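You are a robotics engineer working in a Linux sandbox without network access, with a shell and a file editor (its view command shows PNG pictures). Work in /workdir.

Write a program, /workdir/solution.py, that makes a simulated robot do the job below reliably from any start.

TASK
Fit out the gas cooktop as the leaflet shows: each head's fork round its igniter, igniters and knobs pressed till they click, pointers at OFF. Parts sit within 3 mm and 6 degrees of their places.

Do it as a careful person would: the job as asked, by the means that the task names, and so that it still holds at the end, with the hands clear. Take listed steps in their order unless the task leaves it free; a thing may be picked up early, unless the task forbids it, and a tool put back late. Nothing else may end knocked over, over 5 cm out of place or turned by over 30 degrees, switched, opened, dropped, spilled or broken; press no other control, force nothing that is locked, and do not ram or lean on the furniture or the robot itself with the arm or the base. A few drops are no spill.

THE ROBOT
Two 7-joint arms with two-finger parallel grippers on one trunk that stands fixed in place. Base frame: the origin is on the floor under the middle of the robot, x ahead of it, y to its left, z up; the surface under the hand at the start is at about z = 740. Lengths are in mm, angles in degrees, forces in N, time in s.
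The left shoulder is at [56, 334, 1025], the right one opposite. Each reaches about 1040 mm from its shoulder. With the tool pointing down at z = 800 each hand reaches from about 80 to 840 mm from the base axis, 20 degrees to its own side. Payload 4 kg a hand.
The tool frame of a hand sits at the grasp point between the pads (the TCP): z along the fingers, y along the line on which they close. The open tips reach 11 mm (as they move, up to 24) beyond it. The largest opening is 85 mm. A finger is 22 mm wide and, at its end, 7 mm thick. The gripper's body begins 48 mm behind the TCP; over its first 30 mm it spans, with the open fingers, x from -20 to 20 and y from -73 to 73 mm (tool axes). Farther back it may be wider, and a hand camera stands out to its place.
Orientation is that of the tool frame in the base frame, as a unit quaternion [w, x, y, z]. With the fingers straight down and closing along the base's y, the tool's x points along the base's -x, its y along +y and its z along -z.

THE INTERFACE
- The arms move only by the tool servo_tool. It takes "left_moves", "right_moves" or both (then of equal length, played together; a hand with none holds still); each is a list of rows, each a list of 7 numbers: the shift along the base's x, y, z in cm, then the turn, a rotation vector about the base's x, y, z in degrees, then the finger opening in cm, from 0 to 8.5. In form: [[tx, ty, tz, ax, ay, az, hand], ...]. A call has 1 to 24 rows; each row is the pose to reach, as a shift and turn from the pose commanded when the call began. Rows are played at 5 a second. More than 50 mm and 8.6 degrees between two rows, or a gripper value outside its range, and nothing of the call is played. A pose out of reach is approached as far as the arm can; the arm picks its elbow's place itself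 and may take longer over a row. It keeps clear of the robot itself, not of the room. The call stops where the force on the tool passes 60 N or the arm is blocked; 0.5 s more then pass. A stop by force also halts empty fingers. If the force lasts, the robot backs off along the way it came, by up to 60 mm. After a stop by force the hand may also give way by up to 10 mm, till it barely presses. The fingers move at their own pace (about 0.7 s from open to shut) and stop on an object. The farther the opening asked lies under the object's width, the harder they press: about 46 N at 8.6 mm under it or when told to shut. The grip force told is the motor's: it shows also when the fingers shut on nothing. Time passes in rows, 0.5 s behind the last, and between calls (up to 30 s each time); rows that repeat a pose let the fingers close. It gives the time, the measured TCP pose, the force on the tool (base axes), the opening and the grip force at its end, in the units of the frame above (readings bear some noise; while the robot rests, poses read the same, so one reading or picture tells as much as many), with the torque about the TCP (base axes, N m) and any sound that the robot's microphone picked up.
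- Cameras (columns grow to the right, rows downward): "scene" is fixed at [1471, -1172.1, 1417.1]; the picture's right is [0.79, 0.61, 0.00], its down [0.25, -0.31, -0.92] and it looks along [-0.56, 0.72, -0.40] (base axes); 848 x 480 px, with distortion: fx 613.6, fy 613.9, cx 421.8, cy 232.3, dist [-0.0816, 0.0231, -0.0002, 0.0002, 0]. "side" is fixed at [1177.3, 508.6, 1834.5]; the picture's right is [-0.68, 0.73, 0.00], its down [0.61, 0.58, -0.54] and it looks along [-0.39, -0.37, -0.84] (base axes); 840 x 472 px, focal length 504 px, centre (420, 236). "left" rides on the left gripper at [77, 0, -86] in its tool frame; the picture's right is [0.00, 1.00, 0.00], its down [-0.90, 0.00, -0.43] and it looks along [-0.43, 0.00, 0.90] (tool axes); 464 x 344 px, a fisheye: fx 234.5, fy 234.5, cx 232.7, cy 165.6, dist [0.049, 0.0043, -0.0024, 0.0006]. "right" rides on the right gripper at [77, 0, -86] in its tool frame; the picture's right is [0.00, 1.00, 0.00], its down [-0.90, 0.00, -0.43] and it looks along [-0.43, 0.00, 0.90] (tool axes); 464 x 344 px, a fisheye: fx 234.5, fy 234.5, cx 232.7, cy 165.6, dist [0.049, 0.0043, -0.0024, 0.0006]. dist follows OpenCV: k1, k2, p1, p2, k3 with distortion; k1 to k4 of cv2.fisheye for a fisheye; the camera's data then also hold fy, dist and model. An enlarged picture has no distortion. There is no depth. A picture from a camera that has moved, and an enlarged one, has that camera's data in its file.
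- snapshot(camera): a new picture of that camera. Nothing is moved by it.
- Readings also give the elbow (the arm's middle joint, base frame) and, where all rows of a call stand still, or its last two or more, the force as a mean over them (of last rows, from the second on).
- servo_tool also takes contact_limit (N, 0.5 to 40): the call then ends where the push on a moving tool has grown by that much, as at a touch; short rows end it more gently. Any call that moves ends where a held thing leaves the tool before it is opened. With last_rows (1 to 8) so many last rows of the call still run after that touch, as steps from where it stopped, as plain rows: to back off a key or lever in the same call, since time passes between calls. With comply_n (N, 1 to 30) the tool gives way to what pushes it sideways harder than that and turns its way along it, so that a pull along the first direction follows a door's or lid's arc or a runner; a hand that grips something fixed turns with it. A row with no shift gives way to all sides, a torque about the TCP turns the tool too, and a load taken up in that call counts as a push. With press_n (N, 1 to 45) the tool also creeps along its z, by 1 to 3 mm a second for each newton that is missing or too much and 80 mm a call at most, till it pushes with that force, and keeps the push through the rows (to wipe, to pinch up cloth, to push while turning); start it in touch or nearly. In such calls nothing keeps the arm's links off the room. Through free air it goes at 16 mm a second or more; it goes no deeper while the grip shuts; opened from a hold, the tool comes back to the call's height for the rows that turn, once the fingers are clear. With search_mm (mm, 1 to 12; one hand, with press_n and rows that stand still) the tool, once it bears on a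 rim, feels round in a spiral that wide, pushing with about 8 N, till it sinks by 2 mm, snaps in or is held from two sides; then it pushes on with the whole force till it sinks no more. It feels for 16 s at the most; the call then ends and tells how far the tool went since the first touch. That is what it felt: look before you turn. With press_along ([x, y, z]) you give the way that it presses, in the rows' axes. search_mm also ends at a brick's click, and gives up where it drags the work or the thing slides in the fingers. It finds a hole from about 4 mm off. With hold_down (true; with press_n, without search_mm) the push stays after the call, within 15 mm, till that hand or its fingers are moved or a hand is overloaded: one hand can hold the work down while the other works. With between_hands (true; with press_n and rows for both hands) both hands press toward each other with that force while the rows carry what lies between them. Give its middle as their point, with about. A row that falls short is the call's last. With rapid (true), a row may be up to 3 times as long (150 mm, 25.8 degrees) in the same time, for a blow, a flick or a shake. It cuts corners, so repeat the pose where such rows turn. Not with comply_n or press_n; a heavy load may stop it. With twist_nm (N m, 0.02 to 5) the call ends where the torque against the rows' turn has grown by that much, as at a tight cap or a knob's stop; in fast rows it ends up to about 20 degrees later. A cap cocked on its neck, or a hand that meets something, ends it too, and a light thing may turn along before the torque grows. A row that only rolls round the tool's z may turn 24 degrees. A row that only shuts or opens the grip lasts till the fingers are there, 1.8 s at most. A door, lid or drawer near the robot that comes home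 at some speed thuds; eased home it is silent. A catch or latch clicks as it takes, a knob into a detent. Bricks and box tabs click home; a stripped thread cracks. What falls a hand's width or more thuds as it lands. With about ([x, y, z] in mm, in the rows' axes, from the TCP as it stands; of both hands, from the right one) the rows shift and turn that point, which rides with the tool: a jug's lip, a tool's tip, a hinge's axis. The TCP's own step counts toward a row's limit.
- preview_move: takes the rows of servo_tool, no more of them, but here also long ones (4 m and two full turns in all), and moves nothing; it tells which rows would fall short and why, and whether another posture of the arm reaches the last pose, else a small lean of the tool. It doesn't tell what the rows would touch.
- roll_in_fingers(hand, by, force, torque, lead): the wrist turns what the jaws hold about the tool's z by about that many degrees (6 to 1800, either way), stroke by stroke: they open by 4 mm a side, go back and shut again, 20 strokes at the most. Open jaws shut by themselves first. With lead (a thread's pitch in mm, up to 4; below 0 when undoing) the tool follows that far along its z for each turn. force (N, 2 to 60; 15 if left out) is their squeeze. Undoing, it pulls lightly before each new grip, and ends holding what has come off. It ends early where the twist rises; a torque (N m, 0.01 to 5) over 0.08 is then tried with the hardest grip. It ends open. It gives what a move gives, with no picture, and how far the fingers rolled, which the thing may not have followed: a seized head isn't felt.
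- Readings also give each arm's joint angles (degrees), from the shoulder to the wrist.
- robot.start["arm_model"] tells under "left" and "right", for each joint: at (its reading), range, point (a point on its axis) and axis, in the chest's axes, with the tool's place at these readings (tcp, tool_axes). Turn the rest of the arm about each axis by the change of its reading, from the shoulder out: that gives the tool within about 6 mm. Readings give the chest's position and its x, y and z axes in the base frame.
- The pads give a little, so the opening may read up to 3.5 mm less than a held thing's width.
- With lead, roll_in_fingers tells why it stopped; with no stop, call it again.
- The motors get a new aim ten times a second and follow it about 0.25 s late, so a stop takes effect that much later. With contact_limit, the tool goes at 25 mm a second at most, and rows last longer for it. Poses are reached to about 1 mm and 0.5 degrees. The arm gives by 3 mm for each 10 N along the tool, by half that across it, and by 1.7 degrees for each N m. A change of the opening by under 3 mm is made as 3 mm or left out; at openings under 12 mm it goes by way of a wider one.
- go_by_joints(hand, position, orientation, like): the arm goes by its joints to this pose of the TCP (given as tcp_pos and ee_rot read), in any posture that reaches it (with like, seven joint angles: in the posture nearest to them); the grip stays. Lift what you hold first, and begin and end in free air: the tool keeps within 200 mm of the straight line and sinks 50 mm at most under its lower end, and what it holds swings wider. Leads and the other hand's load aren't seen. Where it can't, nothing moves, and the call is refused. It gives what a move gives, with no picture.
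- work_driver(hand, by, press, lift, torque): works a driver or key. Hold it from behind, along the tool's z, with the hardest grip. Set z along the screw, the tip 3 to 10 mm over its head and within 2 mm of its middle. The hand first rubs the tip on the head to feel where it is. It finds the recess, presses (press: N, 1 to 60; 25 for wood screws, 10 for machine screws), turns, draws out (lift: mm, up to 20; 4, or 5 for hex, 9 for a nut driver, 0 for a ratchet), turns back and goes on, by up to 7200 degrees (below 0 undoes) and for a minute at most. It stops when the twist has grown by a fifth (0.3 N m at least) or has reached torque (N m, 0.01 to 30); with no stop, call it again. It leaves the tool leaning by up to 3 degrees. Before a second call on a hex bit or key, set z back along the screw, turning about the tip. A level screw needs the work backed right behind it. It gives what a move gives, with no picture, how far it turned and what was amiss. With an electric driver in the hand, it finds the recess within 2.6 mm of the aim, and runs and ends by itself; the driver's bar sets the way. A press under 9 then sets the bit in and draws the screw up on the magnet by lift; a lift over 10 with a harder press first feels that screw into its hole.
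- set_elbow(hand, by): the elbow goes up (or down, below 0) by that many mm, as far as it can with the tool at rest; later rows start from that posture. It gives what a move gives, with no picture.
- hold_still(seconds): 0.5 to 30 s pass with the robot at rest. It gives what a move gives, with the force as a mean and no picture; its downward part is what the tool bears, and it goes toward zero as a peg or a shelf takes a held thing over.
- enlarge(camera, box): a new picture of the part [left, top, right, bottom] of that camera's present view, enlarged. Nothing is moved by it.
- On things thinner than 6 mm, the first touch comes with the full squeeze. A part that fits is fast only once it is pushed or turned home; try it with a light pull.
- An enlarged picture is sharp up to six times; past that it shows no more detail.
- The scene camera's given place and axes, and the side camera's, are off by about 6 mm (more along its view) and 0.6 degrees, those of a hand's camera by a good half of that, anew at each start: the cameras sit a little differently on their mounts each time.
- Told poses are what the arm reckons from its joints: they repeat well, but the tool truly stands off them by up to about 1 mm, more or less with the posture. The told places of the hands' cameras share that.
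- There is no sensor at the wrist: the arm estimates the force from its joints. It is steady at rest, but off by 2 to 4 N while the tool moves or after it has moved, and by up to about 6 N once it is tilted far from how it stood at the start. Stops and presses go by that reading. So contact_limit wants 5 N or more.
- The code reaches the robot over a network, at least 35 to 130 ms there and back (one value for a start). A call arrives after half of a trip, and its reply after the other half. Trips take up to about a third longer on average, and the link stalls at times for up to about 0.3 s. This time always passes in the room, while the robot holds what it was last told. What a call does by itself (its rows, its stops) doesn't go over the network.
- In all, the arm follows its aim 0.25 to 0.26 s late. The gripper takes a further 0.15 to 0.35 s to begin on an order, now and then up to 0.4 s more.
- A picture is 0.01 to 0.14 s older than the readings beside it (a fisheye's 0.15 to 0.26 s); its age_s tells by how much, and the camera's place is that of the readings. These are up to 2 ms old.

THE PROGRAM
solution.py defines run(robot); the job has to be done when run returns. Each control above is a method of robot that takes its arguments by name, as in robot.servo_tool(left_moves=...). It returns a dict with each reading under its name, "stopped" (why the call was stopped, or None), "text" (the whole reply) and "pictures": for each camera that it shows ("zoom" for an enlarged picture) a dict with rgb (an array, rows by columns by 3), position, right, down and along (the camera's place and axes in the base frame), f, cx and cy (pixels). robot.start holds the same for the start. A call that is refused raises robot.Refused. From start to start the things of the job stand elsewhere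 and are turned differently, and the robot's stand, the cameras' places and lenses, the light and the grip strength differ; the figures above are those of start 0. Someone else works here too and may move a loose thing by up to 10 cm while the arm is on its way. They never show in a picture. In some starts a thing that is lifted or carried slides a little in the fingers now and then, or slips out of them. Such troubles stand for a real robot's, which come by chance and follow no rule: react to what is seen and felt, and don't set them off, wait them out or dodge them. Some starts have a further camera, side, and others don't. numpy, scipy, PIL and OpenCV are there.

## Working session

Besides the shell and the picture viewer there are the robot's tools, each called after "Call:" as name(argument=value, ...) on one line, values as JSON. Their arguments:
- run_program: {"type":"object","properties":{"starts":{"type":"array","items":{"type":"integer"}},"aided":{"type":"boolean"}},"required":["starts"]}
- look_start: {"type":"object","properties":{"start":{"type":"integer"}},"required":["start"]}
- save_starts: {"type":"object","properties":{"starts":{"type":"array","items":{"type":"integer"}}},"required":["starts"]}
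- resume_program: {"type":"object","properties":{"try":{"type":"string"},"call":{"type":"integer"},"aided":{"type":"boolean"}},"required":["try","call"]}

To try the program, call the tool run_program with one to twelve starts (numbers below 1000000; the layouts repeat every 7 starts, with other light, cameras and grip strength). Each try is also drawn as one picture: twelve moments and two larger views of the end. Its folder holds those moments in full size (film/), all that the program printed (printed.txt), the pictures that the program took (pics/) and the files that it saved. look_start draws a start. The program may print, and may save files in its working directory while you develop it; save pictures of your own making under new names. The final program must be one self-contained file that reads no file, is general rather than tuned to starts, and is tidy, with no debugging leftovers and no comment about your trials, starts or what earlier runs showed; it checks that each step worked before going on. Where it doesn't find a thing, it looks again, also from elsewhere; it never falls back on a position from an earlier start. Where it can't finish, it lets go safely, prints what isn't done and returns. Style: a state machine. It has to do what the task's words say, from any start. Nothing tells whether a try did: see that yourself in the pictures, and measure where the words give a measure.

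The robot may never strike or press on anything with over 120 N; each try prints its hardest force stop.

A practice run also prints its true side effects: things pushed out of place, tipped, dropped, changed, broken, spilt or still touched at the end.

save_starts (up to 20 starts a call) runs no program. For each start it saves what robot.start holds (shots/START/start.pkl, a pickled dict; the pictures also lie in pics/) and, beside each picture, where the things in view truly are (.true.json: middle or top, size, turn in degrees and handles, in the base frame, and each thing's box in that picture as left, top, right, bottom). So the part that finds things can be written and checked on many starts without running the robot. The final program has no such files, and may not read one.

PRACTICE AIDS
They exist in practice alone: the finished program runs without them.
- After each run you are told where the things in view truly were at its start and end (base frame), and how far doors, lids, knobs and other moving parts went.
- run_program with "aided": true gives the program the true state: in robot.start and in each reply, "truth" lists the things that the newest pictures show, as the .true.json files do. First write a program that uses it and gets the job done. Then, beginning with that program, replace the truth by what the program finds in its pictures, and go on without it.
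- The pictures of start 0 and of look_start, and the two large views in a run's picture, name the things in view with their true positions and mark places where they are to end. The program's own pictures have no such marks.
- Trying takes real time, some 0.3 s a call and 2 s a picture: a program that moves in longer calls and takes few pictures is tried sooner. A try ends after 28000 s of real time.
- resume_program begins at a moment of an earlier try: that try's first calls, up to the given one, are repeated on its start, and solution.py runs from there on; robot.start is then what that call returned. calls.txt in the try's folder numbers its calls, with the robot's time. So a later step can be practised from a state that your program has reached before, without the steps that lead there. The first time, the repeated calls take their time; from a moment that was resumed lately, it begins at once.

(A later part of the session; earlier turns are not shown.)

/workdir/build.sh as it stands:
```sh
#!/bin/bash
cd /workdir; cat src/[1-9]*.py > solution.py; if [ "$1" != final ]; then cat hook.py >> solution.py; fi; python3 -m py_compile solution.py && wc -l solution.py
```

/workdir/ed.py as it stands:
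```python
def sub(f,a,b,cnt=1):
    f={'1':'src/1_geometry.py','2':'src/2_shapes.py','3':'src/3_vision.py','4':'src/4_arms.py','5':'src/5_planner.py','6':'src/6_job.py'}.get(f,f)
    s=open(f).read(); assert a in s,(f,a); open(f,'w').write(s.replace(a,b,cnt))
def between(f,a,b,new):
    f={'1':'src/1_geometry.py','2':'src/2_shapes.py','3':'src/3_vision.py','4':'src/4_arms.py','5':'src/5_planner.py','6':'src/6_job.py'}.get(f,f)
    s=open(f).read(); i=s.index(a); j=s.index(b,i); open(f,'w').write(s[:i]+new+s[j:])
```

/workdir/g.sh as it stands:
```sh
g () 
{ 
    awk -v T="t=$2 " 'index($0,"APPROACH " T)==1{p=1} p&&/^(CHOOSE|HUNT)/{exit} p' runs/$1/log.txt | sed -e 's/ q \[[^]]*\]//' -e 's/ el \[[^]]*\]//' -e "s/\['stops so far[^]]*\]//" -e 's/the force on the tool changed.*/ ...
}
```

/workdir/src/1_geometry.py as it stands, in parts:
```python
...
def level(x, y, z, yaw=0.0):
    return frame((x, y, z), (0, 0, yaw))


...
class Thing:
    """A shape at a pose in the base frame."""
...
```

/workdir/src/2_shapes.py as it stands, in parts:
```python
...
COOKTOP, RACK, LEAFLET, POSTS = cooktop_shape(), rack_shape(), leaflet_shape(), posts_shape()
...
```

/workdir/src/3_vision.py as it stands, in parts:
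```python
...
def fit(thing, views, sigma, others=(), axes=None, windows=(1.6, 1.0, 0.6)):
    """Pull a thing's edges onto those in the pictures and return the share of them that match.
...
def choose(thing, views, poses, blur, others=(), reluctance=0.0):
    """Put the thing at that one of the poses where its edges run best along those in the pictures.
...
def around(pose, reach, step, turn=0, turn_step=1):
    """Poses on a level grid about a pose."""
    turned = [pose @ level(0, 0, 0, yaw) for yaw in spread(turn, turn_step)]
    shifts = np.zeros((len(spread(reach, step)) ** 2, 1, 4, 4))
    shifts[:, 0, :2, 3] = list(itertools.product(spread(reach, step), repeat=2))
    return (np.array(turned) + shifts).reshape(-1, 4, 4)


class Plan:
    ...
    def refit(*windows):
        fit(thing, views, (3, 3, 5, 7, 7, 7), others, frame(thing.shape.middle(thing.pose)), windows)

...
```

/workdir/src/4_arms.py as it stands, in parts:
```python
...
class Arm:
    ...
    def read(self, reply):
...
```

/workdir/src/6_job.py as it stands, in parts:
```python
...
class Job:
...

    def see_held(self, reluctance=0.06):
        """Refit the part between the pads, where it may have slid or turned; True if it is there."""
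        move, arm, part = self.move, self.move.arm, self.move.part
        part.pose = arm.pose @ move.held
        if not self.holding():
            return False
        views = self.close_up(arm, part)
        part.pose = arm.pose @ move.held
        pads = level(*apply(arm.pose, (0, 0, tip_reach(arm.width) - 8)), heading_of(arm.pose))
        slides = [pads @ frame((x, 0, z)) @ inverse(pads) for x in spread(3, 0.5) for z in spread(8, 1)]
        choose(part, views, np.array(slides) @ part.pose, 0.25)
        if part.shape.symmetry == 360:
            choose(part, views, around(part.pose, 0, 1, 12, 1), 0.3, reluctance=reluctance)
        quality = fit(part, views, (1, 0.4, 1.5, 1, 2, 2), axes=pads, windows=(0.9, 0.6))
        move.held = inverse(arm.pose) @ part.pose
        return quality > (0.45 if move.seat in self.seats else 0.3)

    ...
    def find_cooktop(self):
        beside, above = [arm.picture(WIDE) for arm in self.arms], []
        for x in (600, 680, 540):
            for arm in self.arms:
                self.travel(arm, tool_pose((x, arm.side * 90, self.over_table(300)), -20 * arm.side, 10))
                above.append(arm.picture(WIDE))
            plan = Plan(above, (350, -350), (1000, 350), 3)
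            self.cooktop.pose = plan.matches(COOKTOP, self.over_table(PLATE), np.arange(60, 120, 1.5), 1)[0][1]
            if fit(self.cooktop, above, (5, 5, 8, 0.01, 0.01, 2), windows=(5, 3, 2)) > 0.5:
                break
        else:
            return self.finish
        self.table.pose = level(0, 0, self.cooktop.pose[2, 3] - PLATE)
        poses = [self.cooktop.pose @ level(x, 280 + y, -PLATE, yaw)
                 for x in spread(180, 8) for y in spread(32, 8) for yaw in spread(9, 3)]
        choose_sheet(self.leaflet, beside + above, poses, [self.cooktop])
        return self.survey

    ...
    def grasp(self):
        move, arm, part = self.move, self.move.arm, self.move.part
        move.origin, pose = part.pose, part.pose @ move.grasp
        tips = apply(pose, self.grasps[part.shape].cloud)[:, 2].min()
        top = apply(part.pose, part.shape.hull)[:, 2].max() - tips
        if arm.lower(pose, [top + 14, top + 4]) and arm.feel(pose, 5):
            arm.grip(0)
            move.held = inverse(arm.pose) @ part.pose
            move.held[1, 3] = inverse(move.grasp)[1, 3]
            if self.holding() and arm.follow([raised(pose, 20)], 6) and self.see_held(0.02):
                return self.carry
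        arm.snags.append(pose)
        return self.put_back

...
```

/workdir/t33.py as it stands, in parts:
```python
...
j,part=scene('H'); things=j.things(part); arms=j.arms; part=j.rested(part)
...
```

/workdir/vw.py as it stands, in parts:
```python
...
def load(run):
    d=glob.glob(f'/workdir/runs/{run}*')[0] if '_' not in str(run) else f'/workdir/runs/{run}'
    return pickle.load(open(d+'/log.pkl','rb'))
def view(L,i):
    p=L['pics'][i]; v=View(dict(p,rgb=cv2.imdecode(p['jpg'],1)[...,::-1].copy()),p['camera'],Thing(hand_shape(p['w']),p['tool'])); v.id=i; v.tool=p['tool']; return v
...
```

```bash
cd /workdir && cat vw.py; for f in runs/*/log.txt; do awk -v f=$f '/^FIND_COOKTOP/{s=1} /^SURVEY/{s=0} s&&/fit.* cooktop/{match($0,/q[0-9.]+/); printf "%s ", substr($0,RSTART+1,RLENGTH-1); exit}' $f; done; echo; python3 vw.py 022_start106 4
```

```text
exec(open('/workdir/dev.py').read().replace('[1-3]','[1-6]'))
SH={s.name:s for s in [TABLE,COOKTOP,RACK,LEAFLET,IGNITER,FLAME_RING,KNOB,GRATE,WOK_RING,*HEADS.values(),*CAPS.values()]}
def load(run):
    d=glob.glob(f'/workdir/runs/{run}*')[0] if '_' not in str(run) else f'/workdir/runs/{run}'
    return pickle.load(open(d+'/log.pkl','rb'))
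def view(L,i):
    p=L['pics'][i]; v=View(dict(p,rgb=cv2.imdecode(p['jpg'],1)[...,::-1].copy()),p['camera'],Thing(hand_shape(p['w']),p['tool'])); v.id=i; v.tool=p['tool']; return v
def showfit(L,k,n=480):
    f=L['fits'][k]; t=Thing(SH[f['name']],f['after']); o=[Thing(SH[a],b) for a,b in f['others']]; out=[]
    for i in f['views']:
        v=view(L,i); im=overlay(v,[t],o,k=n/max(v.rgb.shape),window=.6); cv2.putText(im,'fit%d v%d %s q%.2f'%(k,i,f['name'],f['q']),(4,14),0,.5,(255,255,0)); out.append(im)
    return out
if __name__=='__main__':
    L=load(sys.argv[1]); ims=[]
    for a in sys.argv[2:]:
        if a[0]=='v': im=(view(L,int(a[1:])).rgb*255).astype(np.uint8); cv2.putText(im,a,(4,14),0,.5,(255,255,0)); ims.append(im)
        else: ims+=showfit(L,int(a))
    mont(ims,'v/a.png',min(4,len(ims)))
0.72 0.73 0.54 0.81 0.73 0.72 0.69 0.71 0.70 0.54 0.74 0.69 0.78 0.66 0.57 0.82 0.62 0.69 0.84 0.74 0.81 0.68 0.77 0.68 0.69 0.67 0.74 0.71 0.58 0.64 0.72 0.76 0.73 0.70 0.46 0.54 0.57 0.64 0.76 0.51 0.60 0.52 0.65 0.69 0.50 0.81 0.61 0.49 
```

View /workdir/v/a.png

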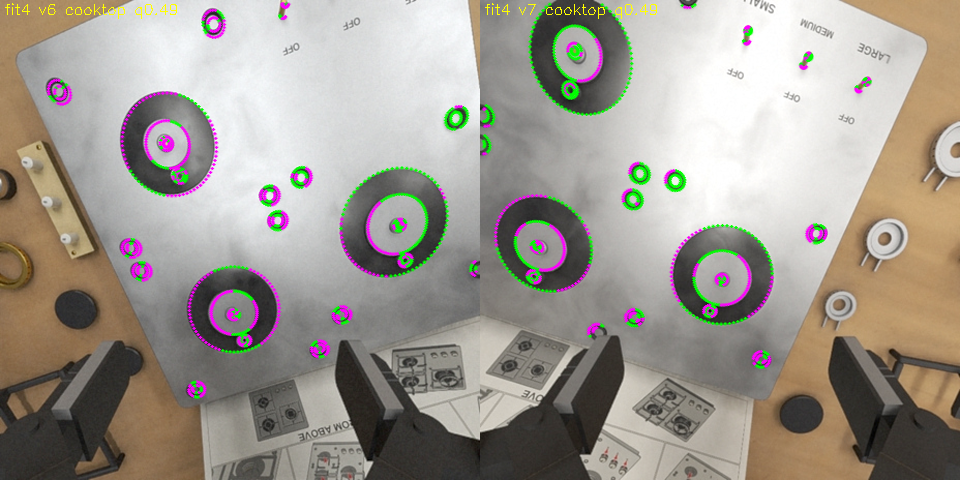

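```bash
cd /workdir && cat > t47.py <<'E'
import sys; sys.argv=['x']
exec(open('vw.py').read().split("if __name__")[0])
import collections,os
D=collections.defaultdict(list)
for d in sorted(glob.glob('runs/*/log.pkl')):
    run=d.split('/')[1]
    if int(run[:3])<13: continue
    try: L=load(run)
    except Exception as e: continue
    F=[f for f in L['fits'] if f['state']=='find_cooktop']
    if F:
        f=F[0]; V=[view(L,i) for i in f['views']]
        q=[fit(Thing(COOKTOP,f['after']),[v],(5,5,8,.01,.01,2),windows=(3,2)) for v in V]
        w=[fit(Thing(COOKTOP,f['after']@level(*o)),[V[0]],(5,5,8,.01,.01,2),windows=(5,3,2)) for o in ((30,0,0,0),(0,0,0,12),(210,35,0,0),(0,200,0,0),(0,0,0,90))]
        print(run,'%.2f'%f['q'],np.round(q,2),'wrong',np.round(w,2))
    for f in L['fits']:
        if f['state'] in('approach','grasp','carry','align','check','set_up') and int(run[:3]) in (13,14,15,16,22) : D[f['state'],f['name'].split()[-1]].append(f['q'])
for k in sorted(D): print(k,len(D[k]),np.percentile(D[k],[0,1,5,25,50]).round(2))
E
python3 t47.py
```

```text
013_start21 0.72 [0.88 0.84] wrong [0.13 0.18 0.3  0.34 0.12]
013_start22 0.69 [0.89 0.85] wrong [0.1  0.16 0.32 0.34 0.09]
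013_start23 0.71 [0.92 0.86] wrong [0.13 0.15 0.28 0.39 0.11]
013_start24 0.70 [0.93 0.86] wrong [0.12 0.15 0.27 0.37 0.11]
013_start25 0.54 [0.95 0.76] wrong [0.15 0.17 0.29 0.4  0.13]
013_start26 0.74 [0.88 0.81] wrong [0.11 0.13 0.27 0.3  0.11]
013_start27 0.69 [0.92 0.86] wrong [0.13 0.17 0.35 0.36 0.12]
015_start28 0.78 [0.91 0.87] wrong [0.12 0.16 0.29 0.34 0.11]
015_start29 0.66 [0.93 0.8 ] wrong [0.12 0.16 0.32 0.37 0.1 ]
015_start30 0.57 [0.93 0.86] wrong [0.16 0.18 0.35 0.41 0.12]
015_start31 0.82 [0.88 0.88] wrong [0.14 0.18 0.29 0.37 0.13]
015_start32 0.62 [0.86 0.87] wrong [0.1  0.13 0.24 0.36 0.11]
015_start33 0.69 [0.88 0.84] wrong [0.13 0.16 0.29 0.31 0.12]
015_start34 0.84 [0.94 0.88] wrong [0.12 0.14 0.33 0.34 0.12]
019_start33 0.74 [0.88 0.85] wrong [0.13 0.15 0.28 0.32 0.13]
019_start35 0.81 [0.86 0.86] wrong [0.09 0.14 0.29 0.32 0.09]
019_start36 0.68 [0.93 0.82] wrong [0.11 0.16 0.33 0.4  0.1 ]
019_start37 0.77 [0.94 0.87] wrong [0.11 0.17 0.31 0.4  0.11]
019_start38 0.68 [0.9  0.76] wrong [0.13 0.15 0.33 0.4  0.12]
019_start39 0.69 [0.93 0.88] wrong [0.13 0.17 0.31 0.4  0.11]
019_start40 0.67 [0.89 0.83] wrong [0.12 0.14 0.29 0.31 0.11]
020_start41 0.74 [0.83 0.85] wrong [0.12 0.16 0.32 0.33 0.13]
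020_start42 0.71 [0.91 0.87] wrong [0.12 0.15 0.3  0.33 0.1 ]
020_start43 0.58 [0.89 0.79] wrong [0.11 0.18 0.36 0.37 0.11]
020_start44 0.64 [0.9  0.81] wrong [0.13 0.15 0.33 0.39 0.12]
020_start45 0.72 [0.93 0.81] wrong [0.13 0.17 0.29 0.39 0.11]
020_start46 0.76 [0.91 0.87] wrong [0.12 0.14 0.26 0.38 0.12]
020_start47 0.73 [0.88 0.86] wrong [0.1  0.14 0.27 0.3  0.11]
020_start48 0.70 [0.93 0.88] wrong [0.12 0.15 0.31 0.33 0.11]
021_start49 0.46 [0.89 0.82] wrong [0.11 0.15 0.32 0.32 0.1 ]
021_start50 0.54 [0.9  0.84] wrong [0.1  0.16 0.32 0.36 0.09]
021_start51 0.57 [0.9  0.29] wrong [0.13 0.15 0.32 0.37 0.1 ]
021_start52 0.64 [0.89 0.87] wrong [0.11 0.13 0.29 0.33 0.09]
021_start53 0.76 [0.9  0.85] wrong [0.11 0.15 0.3  0.4  0.12]
021_start54 0.51 [0.91 0.86] wrong [0.11 0.14 0.31 0.33 0.12]
021_start55 0.60 [0.93 0.74] wrong [0.12 0.15 0.34 0.32 0.12]
022_start100 0.52 [0.88 0.84] wrong [0.09 0.13 0.31 0.35 0.09]
022_start101 0.65 [0.94 0.8 ] wrong [0.13 0.16 0.3  0.4  0.12]
022_start102 0.69 [0.87 0.87] wrong [0.11 0.13 0.25 0.35 0.1 ]
022_start103 0.50 [0.92 0.88] wrong [0.13 0.16 0.28 0.34 0.12]
022_start104 0.81 [0.93 0.88] wrong [0.13 0.16 0.3  0.33 0.13]
022_start105 0.61 [0.37 0.88] wrong [0.12 0.12 0.2  0.26 0.1 ]
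022_start106 0.49 [0.91 0.83] wrong [0.13 0.16 0.22 0.3  0.09]
('align', 'cap') 39 [0.71 0.71 0.74 0.8  0.83]
('align', 'grate') 41 [0.75 0.76 0.79 0.88 0.94]
('align', 'head') 47 [0.66 0.67 0.71 0.8  0.84]
('align', 'igniter') 65 [0.9  0.91 0.92 0.95 0.97]
('align', 'knob') 62 [0.9  0.92 0.94 0.97 0.98]
('align', 'ring') 25 [0.82 0.82 0.82 0.85 0.89]
('approach', 'cap') 41 [0.74 0.74 0.78 0.82 0.86]
('approach', 'grate') 49 [0.63 0.75 0.89 0.9  0.93]
('approach', 'head') 69 [0.53 0.76 0.89 0.95 0.97]
('approach', 'igniter') 84 [0.72 0.79 0.8  0.87 0.9 ]
('approach', 'knob') 70 [0.87 0.88 0.91 0.96 0.98]
('approach', 'ring') 25 [0.77 0.77 0.79 0.89 0.92]
('carry', 'cap') 37 [0.74 0.75 0.79 0.83 0.85]
('carry', 'cooktop') 242 [0.69 0.72 0.78 0.89 0.95]
('carry', 'grate') 54 [0.71 0.73 0.81 0.89 0.92]
('carry', 'head') 83 [0.63 0.65 0.74 0.82 0.9 ]
('carry', 'igniter') 66 [0.87 0.88 0.9  0.93 0.98]
('carry', 'knob') 62 [0.93 0.93 0.94 0.95 0.98]
('carry', 'ring') 37 [0.78 0.79 0.83 0.87 0.91]
('check', 'cap') 55 [0.28 0.31 0.37 0.53 0.72]
('check', 'grate') 59 [0.55 0.64 0.86 0.91 0.92]
('check', 'head') 64 [0.31 0.31 0.36 0.51 0.86]
('check', 'igniter') 83 [0.34 0.36 0.6  0.86 0.88]
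('check', 'knob') 132 [0.36 0.36 0.5  0.96 1.  ]
('check', 'ring') 37 [0.37 0.53 0.84 0.88 0.9 ]
('grasp', 'cap') 38 [0.79 0.8  0.82 0.84 0.87]
('grasp', 'grate') 49 [0.81 0.82 0.87 0.9  0.92]
('grasp', 'head') 66 [0.71 0.73 0.77 0.84 0.88]
('grasp', 'igniter') 81 [0.86 0.88 0.9  0.95 0.97]
('grasp', 'knob') 69 [0.9  0.92 0.95 0.97 0.98]
('grasp', 'ring') 25 [0.84 0.85 0.87 0.9  0.94]
('set_up', 'hand') 84 [0.86 0.9  0.96 0.99 1.  ]
```

```bash
cd /workdir && grep -h "leaflet.*table" runs/*/log.txt | sed 's/.*table //' | awk '{printf "%.1f ",$1}'; echo; grep -n -A22 "^APPROACH t=406" runs/022_start100/log.txt | cut -c1-260 | head -40
```

```text
740.9 739.7 739.6 740.2 740.0 740.2 739.5 739.5 739.3 741.3 739.7 740.8 739.5 738.2 737.8 740.8 739.1 741.0 737.9 740.3 739.9 739.6 739.6 738.6 741.2 740.1 740.0 740.9 739.2 738.0 739.4 740.0 740.6 737.6 738.7 737.6 740.5 739.6 740.5 740.6 738.6 739.0 740.7 740.0 738.0 739.9 739.8 
408:APPROACH t=406 real=407 small knob / knob / left lean 0 cost 2.7
409-   #270 410.6 l n11  [905.5 279.6 836.9] h-31 t35 err [-0.8 -0.4 -0.2] 0.3 F [2.4, -1.0, -1.3] w 44.0 0.0 q [ -2.  69.   6.  37. -32.  48.  50.] el [ 452.  348. 1177.]   
410-      fit124 knob v[104] q1.00 [913.8 275.5 739.6  81.2   0. ] 
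411-GRASP t=411 real=410
412-   #272 412.3 l n5  [906.1 279.2 804.3] h-31 t35 err [-0.  -0.9  0.4] 0.2 F [1.7, -1.3, -0.2] w 44.0 0.0 q [ -2.  71.   4.  38. -33.  45.  52.] el [ 458.  352. 1161.]   
413-   #273 413.6 l n4  [906.6 280.6 793.5] h-32 t35 err [ 0.5  0.5 -0.4] 0.3 F [1.6, -0.6, -1.3] w 44.0 0.2 q [ -3.  72.   4.  38. -33.  45.  53.] el [ 460.  354. 1153.]   
414-   #274 415.6 l n7 {'contact_limit': 8} [906.1 279.5 767.2] h-31 t35 err [-0.  -0.6 -0.2] 0.2 F [2.0, -0.6, 0.0] w 44.0 0.0 q [ -3.  74.   3.  38. -33.  42.  54.] el [ 464.  354. 1140.]   
415-   #275 417.4 l n1  [906.3 279.3 768.3] h-31 t35 err [ 0.2 -0.2  1.1] 0.0 F [2.0, -0.4, -0.4] w 0.0 29.6 q [ -3.  74.   3.  38. -33.  42.  54.] el [ 464.  354. 1141.]   
416-PUT_BACK t=417 real=414
417-   #276 418.8 l n1  [906.3 279.4 768.2] h-31 t35 err [ 0.   0.1 -0.1] 0.0 F [2.0, -0.2, -0.4] w 44.9 0.0 q [ -3.  74.   3.  38. -33.  42.  54.] el [ 464.  354. 1141.]   
418-   #277 420.5 l n6  [906.3 279.4 837.6] h-31 t35 err [ 0.   0.  -0.6] 0.0 F [2.9, -1.0, -0.7] w 44.9 0.1 q [ -2.  69.   4.  37. -31.  48.  50.] el [ 452.  351. 1176.]   
419-   FORGET knob [914. 275. 740.  81.   0.]
420-HUNT t=420 real=415
421-   #278 424.4 l n13  [761.8 275.8 949.2] h-0 t24 err [-0.9  0.3  0.5] 0.5 F [1.8, -1.3, 0.6] w 84.8 0.0 q [ 19.  44.  28.  68. -24.  49.  10.] el [ 338.  240. 1327.]   
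422-   #283 427.6 l n12  [849.3 417.2 930.2] h-25 t35 err [ 0.  -0.9 -0.4] 0.4 F [2.3, -0.1, -0.5] w 84.8 0.0 q [-12.  55.   7.  50. -36.  52.  56.] el [ 397.  406. 1266.]   
423-   HUNT0 [914. 275. 749.]
424-      fit125 knob v[113] q0.66 [904.7 367.6 739.6  94.4   0. ] 
425-      fit126 knob v[113] q0.83 [856.4 432.8 739.9  88.8   0. ] 
426-   #289 442.9 l n14  [750.7 260.  841.2] h-0 t12 err [-0.  -0.5 -0.1] 0.4 F [1.5, -1.9, -1.7] w 84.8 0.1 q [ 17.  56.  26.  60. -25.  57.   8.] el [ 395.  233. 1260.]   
427-   #291 445.9 l n12  [771.2 355.  812.8] h-25 t24 err [-0.4 -0.4 -0. ] 0.3 F [1.1, -1.5, -0.5] w 84.8 0.0 q [ -4.  54.   8.  70. -30.  39.  52.] el [ 401.  357. 1270.]   
428-   #293 450.6 l n20  [804.3 179.5 822.9] h25 t24 err [-0.4 -1.4  0.6] 0.5 F [0.8, -1.2, -1.7] w 84.8 0.1 q [ 33.  66.  44.  51. -30.  54. -28.] el [ 388.  126. 1191.]   
429-   INSPECT0 knob [836. 260. 753.] v [114, 115, 116] True [836.8 260.4 739.6  80.9   0.1] 
430-HUNT t=451 real=462
```

```bash
cd /workdir && . ./g.sh; g 022_start102 343 30 | cut -c1-250
```

```text
APPROACH t=343 real=347 large cap / large cap / right lean 0 cost 1.6
 #225 347.1 l n15 [ 539.3 430.2 1059.9] h-0 t10 err [-0.7 0.2 -0.1] 0.4 F [1.3, -0.1, 0.4] w 65.5 0.0 
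 #226 350.2 r n12 [ 454.9 -301.6 831.5] h-0 t0 err [ 0.3 0.5 -0. ] 0.3 F [-0.2, -1.1, -0.4] w 75.7 0.1 
 fit117 large cap v[94] q0.84 [ 454.4 -301.4 740.9 90. 0. ] 
GRASP t=350 real=351
 #228 352.2 r n6 [ 455.2 -300. 785.2] h-0 t0 err [ 0.8 1.4 -0.3] 0.3 F [2.2, -1.5, 0.8] w 75.7 0.1 
 #229 353.6 r n4 [ 454.2 -300.9 775.7] h0 t0 err [-0.2 0.5 0.2] 0.5 F [1.6, -2.4, 2.0] w 75.7 0.1 
 #230 355.0 r n4 {'contact_limit': 8} [ 455. -301.8 761. ] h-0 t0 err [ 0.6 -0.4 -0.5] 0.2 F [2.9, -0.2, 0.2] w 75.7 0.0 
 #231 356.6 r n1 [ 455.6 -302. 764.1] h-0 t0 err [ 0.6 -0.2 3.1] 0.3 F [3.0, -2.1, 5.8] w 0.0 33.5 
PUT_BACK t=357 real=355
 #232 359.2 r n1 [ 455.7 -302.3 764.3] h-0 t0 err [ 0.1 -0.3 0.2] 0.2 F [3.1, -0.8, 0.0] w 75.1 0.0 
 #233 361.1 r n6 [ 454.8 -301.6 831.2] h-0 t0 err [-0.9 0.7 -3.1] 0.0 F [0.7, -0.7, 0.6] w 75.1 0.1 
 FORGET large cap [ 454. -301. 741. 90. 0.]
```

```bash
cd /workdir && python3 - <<'E'
from ed import *
sub('6','''            if fit(self.cooktop, above, (5, 5, 8, 0.01, 0.01, 2), windows=(5, 3, 2)) > 0.5:
                break
''','''            refit = functools.partial(fit, sigma=(5, 5, 8, 0.01, 0.01, 2), windows=(5, 3, 2))
            refit(self.cooktop, above)
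            if any(refit(Thing(COOKTOP, self.cooktop.pose), [view]) > 0.6 for view in above):
                break
''')
E
cat > t48.py <<'E'
import sys; sys.argv=['x']
exec(open('vw.py').read().split("if __name__")[0])
import collections,os
D=collections.defaultdict(list)
for d in sorted(glob.glob('runs/022*/log.pkl')):
    L=load(d.split('/')[1]); F=[f for f in L['fits'] if f['state']=='check']
    for a,b in zip(F[::2],F[1::2]): D[a['name'].split()[-1]].append((a['q'],b['q']))
    for f in L['fits']:
        if f['state']=='survey': D['s '+f['name'].split()[-1]].append((f['q'],f['q']))
for k in sorted(D): print(k,len(D[k]),np.percentile(np.max(D[k],1),[0,5,25,50]).round(2),np.percentile(np.array(D[k])[:,1],[0,5,25,50]).round(2))
E
python3 t48.py; grep -h -c "^HUNT" runs/022*/log.txt; grep -h "^CHOOSE_MOVE" -m1 runs/022*/log.txt; for r in 100 105; do grep -A32 "^APPROACH.*medium head" runs/022_start$r/log.txt | grep -E "fit|held|RESULT|^[A-Z]" | cut -c1-150; done
```

```text
cap 18 [0.5  0.63 0.71 0.73] [0.5  0.63 0.69 0.73]
grate 18 [0.86 0.9  0.91 0.93] [0.86 0.89 0.91 0.92]
head 18 [0.79 0.81 0.85 0.89] [0.79 0.81 0.85 0.89]
igniter 18 [0.84 0.85 0.87 0.88] [0.83 0.85 0.85 0.88]
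knob 41 [0.91 0.95 0.97 1.  ] [0.91 0.91 0.97 1.  ]
ring 12 [0.86 0.87 0.88 0.91] [0.86 0.86 0.87 0.91]
s cap 60 [0.   0.13 0.21 0.28] [0.   0.13 0.21 0.28]
s grate 23 [0.86 0.88 0.92 0.97] [0.86 0.88 0.92 0.97]
s head 91 [0.   0.26 0.36 0.68] [0.   0.26 0.36 0.68]
s igniter 34 [0.   0.   0.   0.71] [0.   0.   0.   0.71]
s knob 26 [0.   0.08 0.88 0.95] [0.   0.08 0.88 0.95]
s rack 15 [0.31 0.35 0.39 0.45] [0.31 0.35 0.39 0.45]
s ring 43 [0.18 0.22 0.34 0.81] [0.18 0.22 0.34 0.81]
3
1
3
1
1
1
0
CHOOSE_MOVE t=71 real=105
CHOOSE_MOVE t=74 real=110
CHOOSE_MOVE t=76 real=107
CHOOSE_MOVE t=75 real=108
CHOOSE_MOVE t=72 real=110
CHOOSE_MOVE t=76 real=113
APPROACH t=173 real=196 medium head / medium head / right lean 0 cost 0.1
      fit71 medium head v[55] q0.89 [ 688.4 -318.   739.9   82.7    0. ] 
GRASP t=180 real=200
      fit72 medium head v[56] q0.79 [ 688.4 -320.4  760.2   82.8    0.4] 
      held True [-0.4   0.81  0.32  0.37  0.01  0.04]
CARRY t=189 real=207
      fit73 medium head v[57] q0.65 [520.1  77.1 850.1  91.    0.8] 
      held True [-0.43  0.8   0.31  1.19  0.73  0.79]
      fit74 cooktop v[58, 59] q0.98 [667.2 -11.9 786.   90.2   0. ] 
ALIGN t=195 real=216
      fit75 medium head v[60] q0.67 [558.2  91.6 825.7  85.3   0.1] 
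      held True [-0.33  0.58  0.62  1.2   0.99 -4.07]
SEAT_PART t=200 real=221
RELEASE t=208 real=230
CHECK t=211 real=232
      fit76 medium head v[61] q0.36 [555.8  94.9 795.9  91.8   0.3] 
APPROACH t=177 real=204 medium head / medium head / right lean 0 cost 0.4
      fit72 medium head v[55] q0.97 [ 689.6 -294.2  739.7  101.3    0. ] 
GRASP t=186 real=209
      fit73 medium head v[56] q0.88 [ 688.2 -293.2  759.7  101.5    0.2] 
      held True [ 0.63 -1.14  0.5   0.12 -0.18  0.52]
CARRY t=195 real=216
      fit74 medium head v[57] q0.82 [515.6  75.1 850.5  89.    0.4] 
      held True [ 0.63 -1.22  0.59  0.08 -0.05  1.09]
      fit75 cooktop v[58, 59] q0.97 [654.1 -14.3 786.1  88.5   0.1] 
ALIGN t=201 real=224
      fit76 medium head v[60] q0.77 [544.9  93.  825.3  84.2   0.1] 
      held True [ 0.58 -1.21  0.58  0.05  0.11 -2.8 ]
SEAT_PART t=207 real=229
RELEASE t=210 real=233
CHECK t=214 real=235
      fit77 medium head v[61] q0.41 [548.7  93.7 794.7  88.    0.4] 
      fit78 medium head v[61] q0.96 [547.   93.7 794.4  92.2   1.2] 
   RESULT medium head OK  [ 0.2 -0.1  0.5  3.7  0. ]
CHOOSE_MOVE t=214 real=236
```

```bash
cd /workdir && python3 vw.py 022_start100 72 73 75 v60
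```

```text
(no output)
```

View /workdir/v/a.png

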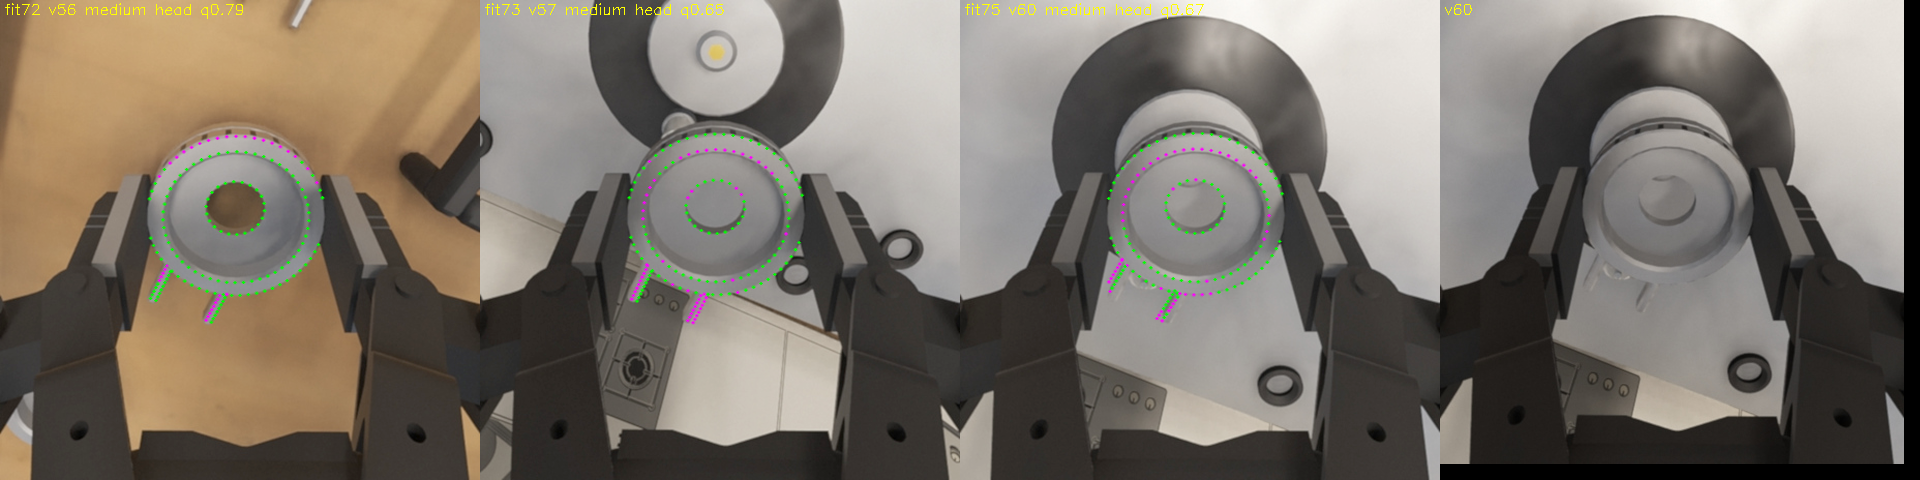

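```bash
cd /workdir && python3 - <<'E'
import glob,re,numpy as np
for kind in ('knob','head','grate','cap','igniter','wok ring'):
  n=0;out=[]
  for f in sorted(glob.glob('runs/0[12]*/log.txt')):
    for blk in re.split(r'\n(?=APPROACH)',open(f).read())[1:]:
        h=blk.split('\n')[0]
        if kind not in h.split('/')[1] or 'lean 0' not in h: continue
        H=np.array([[float(x) for x in m.split()] for m in re.findall(r'held True \[([^\]]*)\]',blk)])
        if len(H)<2: continue
        n+=1; d=np.diff(H,axis=0)
        big=(np.abs(d[:,:3]).max()>1.8) or (np.abs(d[:,3:]).max()>3 and kind!='head')
        if big: out.append(f[5:17]+' '+' '.join(str(r.round(1)) for r in d if np.abs(r[:3]).max()>1.8 or np.abs(r[3:]).max()>3))
  print(kind,n,len(out)); print('\n'.join('   '+re.sub(' +',' ',o) for o in out[:14]))
E
```

```text
Traceback (most recent call last):
  File "<stdin>", line 7, in <module>
IndexError: list index out of range
```

```bash
cd /workdir && python3 - <<'E'
import glob,re,numpy as np
for kind in ('knob','head','grate','cap','igniter','wok ring','flame'):
  n=0;out=[]
  for f in sorted(glob.glob('runs/0[12]*/log.txt')):
    for blk in re.split(r'\n(?=APPROACH)',open(f).read())[1:]:
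        h=blk.split('\n')[0]
        if '/' not in h or kind not in h.split('/')[1] or 'lean 0' not in h: continue
        H=np.array([[float(x) for x in m.split()] for m in re.findall(r'held True \[([^\]]*)\]',blk)])
        if len(H)<2: continue
        n+=1; d=np.diff(H,axis=0)
        big=(np.abs(d[:,:3]).max()>1.8) or (np.abs(d[:,3:]).max()>3 and kind!='head')
        if big: out.append(f[5:17]+' '+' '.join(str(r.round(1)) for r in d if np.abs(r[:3]).max()>1.8 or np.abs(r[3:]).max()>3))
  print(kind,n,len(out)); print('\n'.join('   '+re.sub(' +',' ',o) for o in out[:10]))
E
```

```text
knob 98 0

head 73 3
   019_start36/ [-0.1 0.2 -3.2 -0.4 -0.2 -2.2]
   021_start49/ [ 0. -0. -3.2 -0.7 0. -0.1] [-0. -0.1 3.6 0.2 0.1 0.2]
   021_start53/ [ 0. 0.6 -4. 1.1 0. 0.2] [-0. -0.4 3.8 -0.4 -0.1 0.8]
grate 70 0

cap 65 2
   015_start32/ [-0.1 -0. -0.1 -1. 3.1 -0. ] [ 1.8 0.6 3. -0.5 1.7 -0.1]
   019_start40/ [ 0.2 0.1 -2.2 0.2 0.1 0. ]
igniter 94 1
   019_start37/ [-0.1 0.2 -1.9 0.4 -0.2 0. ]
wok ring 19 1
   019_start37/ [ 0.3 -0.6 -2.8 -1.9 -0.3 0.8]
flame 21 1
   015_start31/ [-0. 0.3 -2.8 1.9 -0. -0. ]
```

```bash
cd /workdir && python3 - <<'E'
from ed import *
sub('6','''    def see_held(self, reluctance=0.06):
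        """Refit the part between the pads, where it may have slid or turned; True if it is there."""''','''    def see_held(self, just_taken=False):
        """Refit the part between the pads, where it may have slid, or turned as they shut; True if it is there."""''')
sub('6','''        if part.shape.symmetry == 360:
            choose(part, views, around(part.pose, 0, 1, 12, 1), 0.3, reluctance=reluctance)
        quality = fit(part, views, (1, 0.4, 1.5, 1, 2, 2), axes=pads, windows=(0.9, 0.6))
''','''        if just_taken and part.shape.symmetry == 360:
            choose(part, views, around(part.pose, 0, 1, 12, 1), 0.3, reluctance=0.02)
        quality = fit(part, views, (1, 0.4, 1.5, 1, 2, 2 if just_taken else 0.4), axes=pads, windows=(0.9, 0.6))
''')
sub('6','self.see_held(0.02)','self.see_held(just_taken=True)')
E
./build.sh; awk 'length>120{print FILENAME": "FNR": "length}' src/*.py;  cp -r src old/src_023
```

```text
1947 solution.py
```

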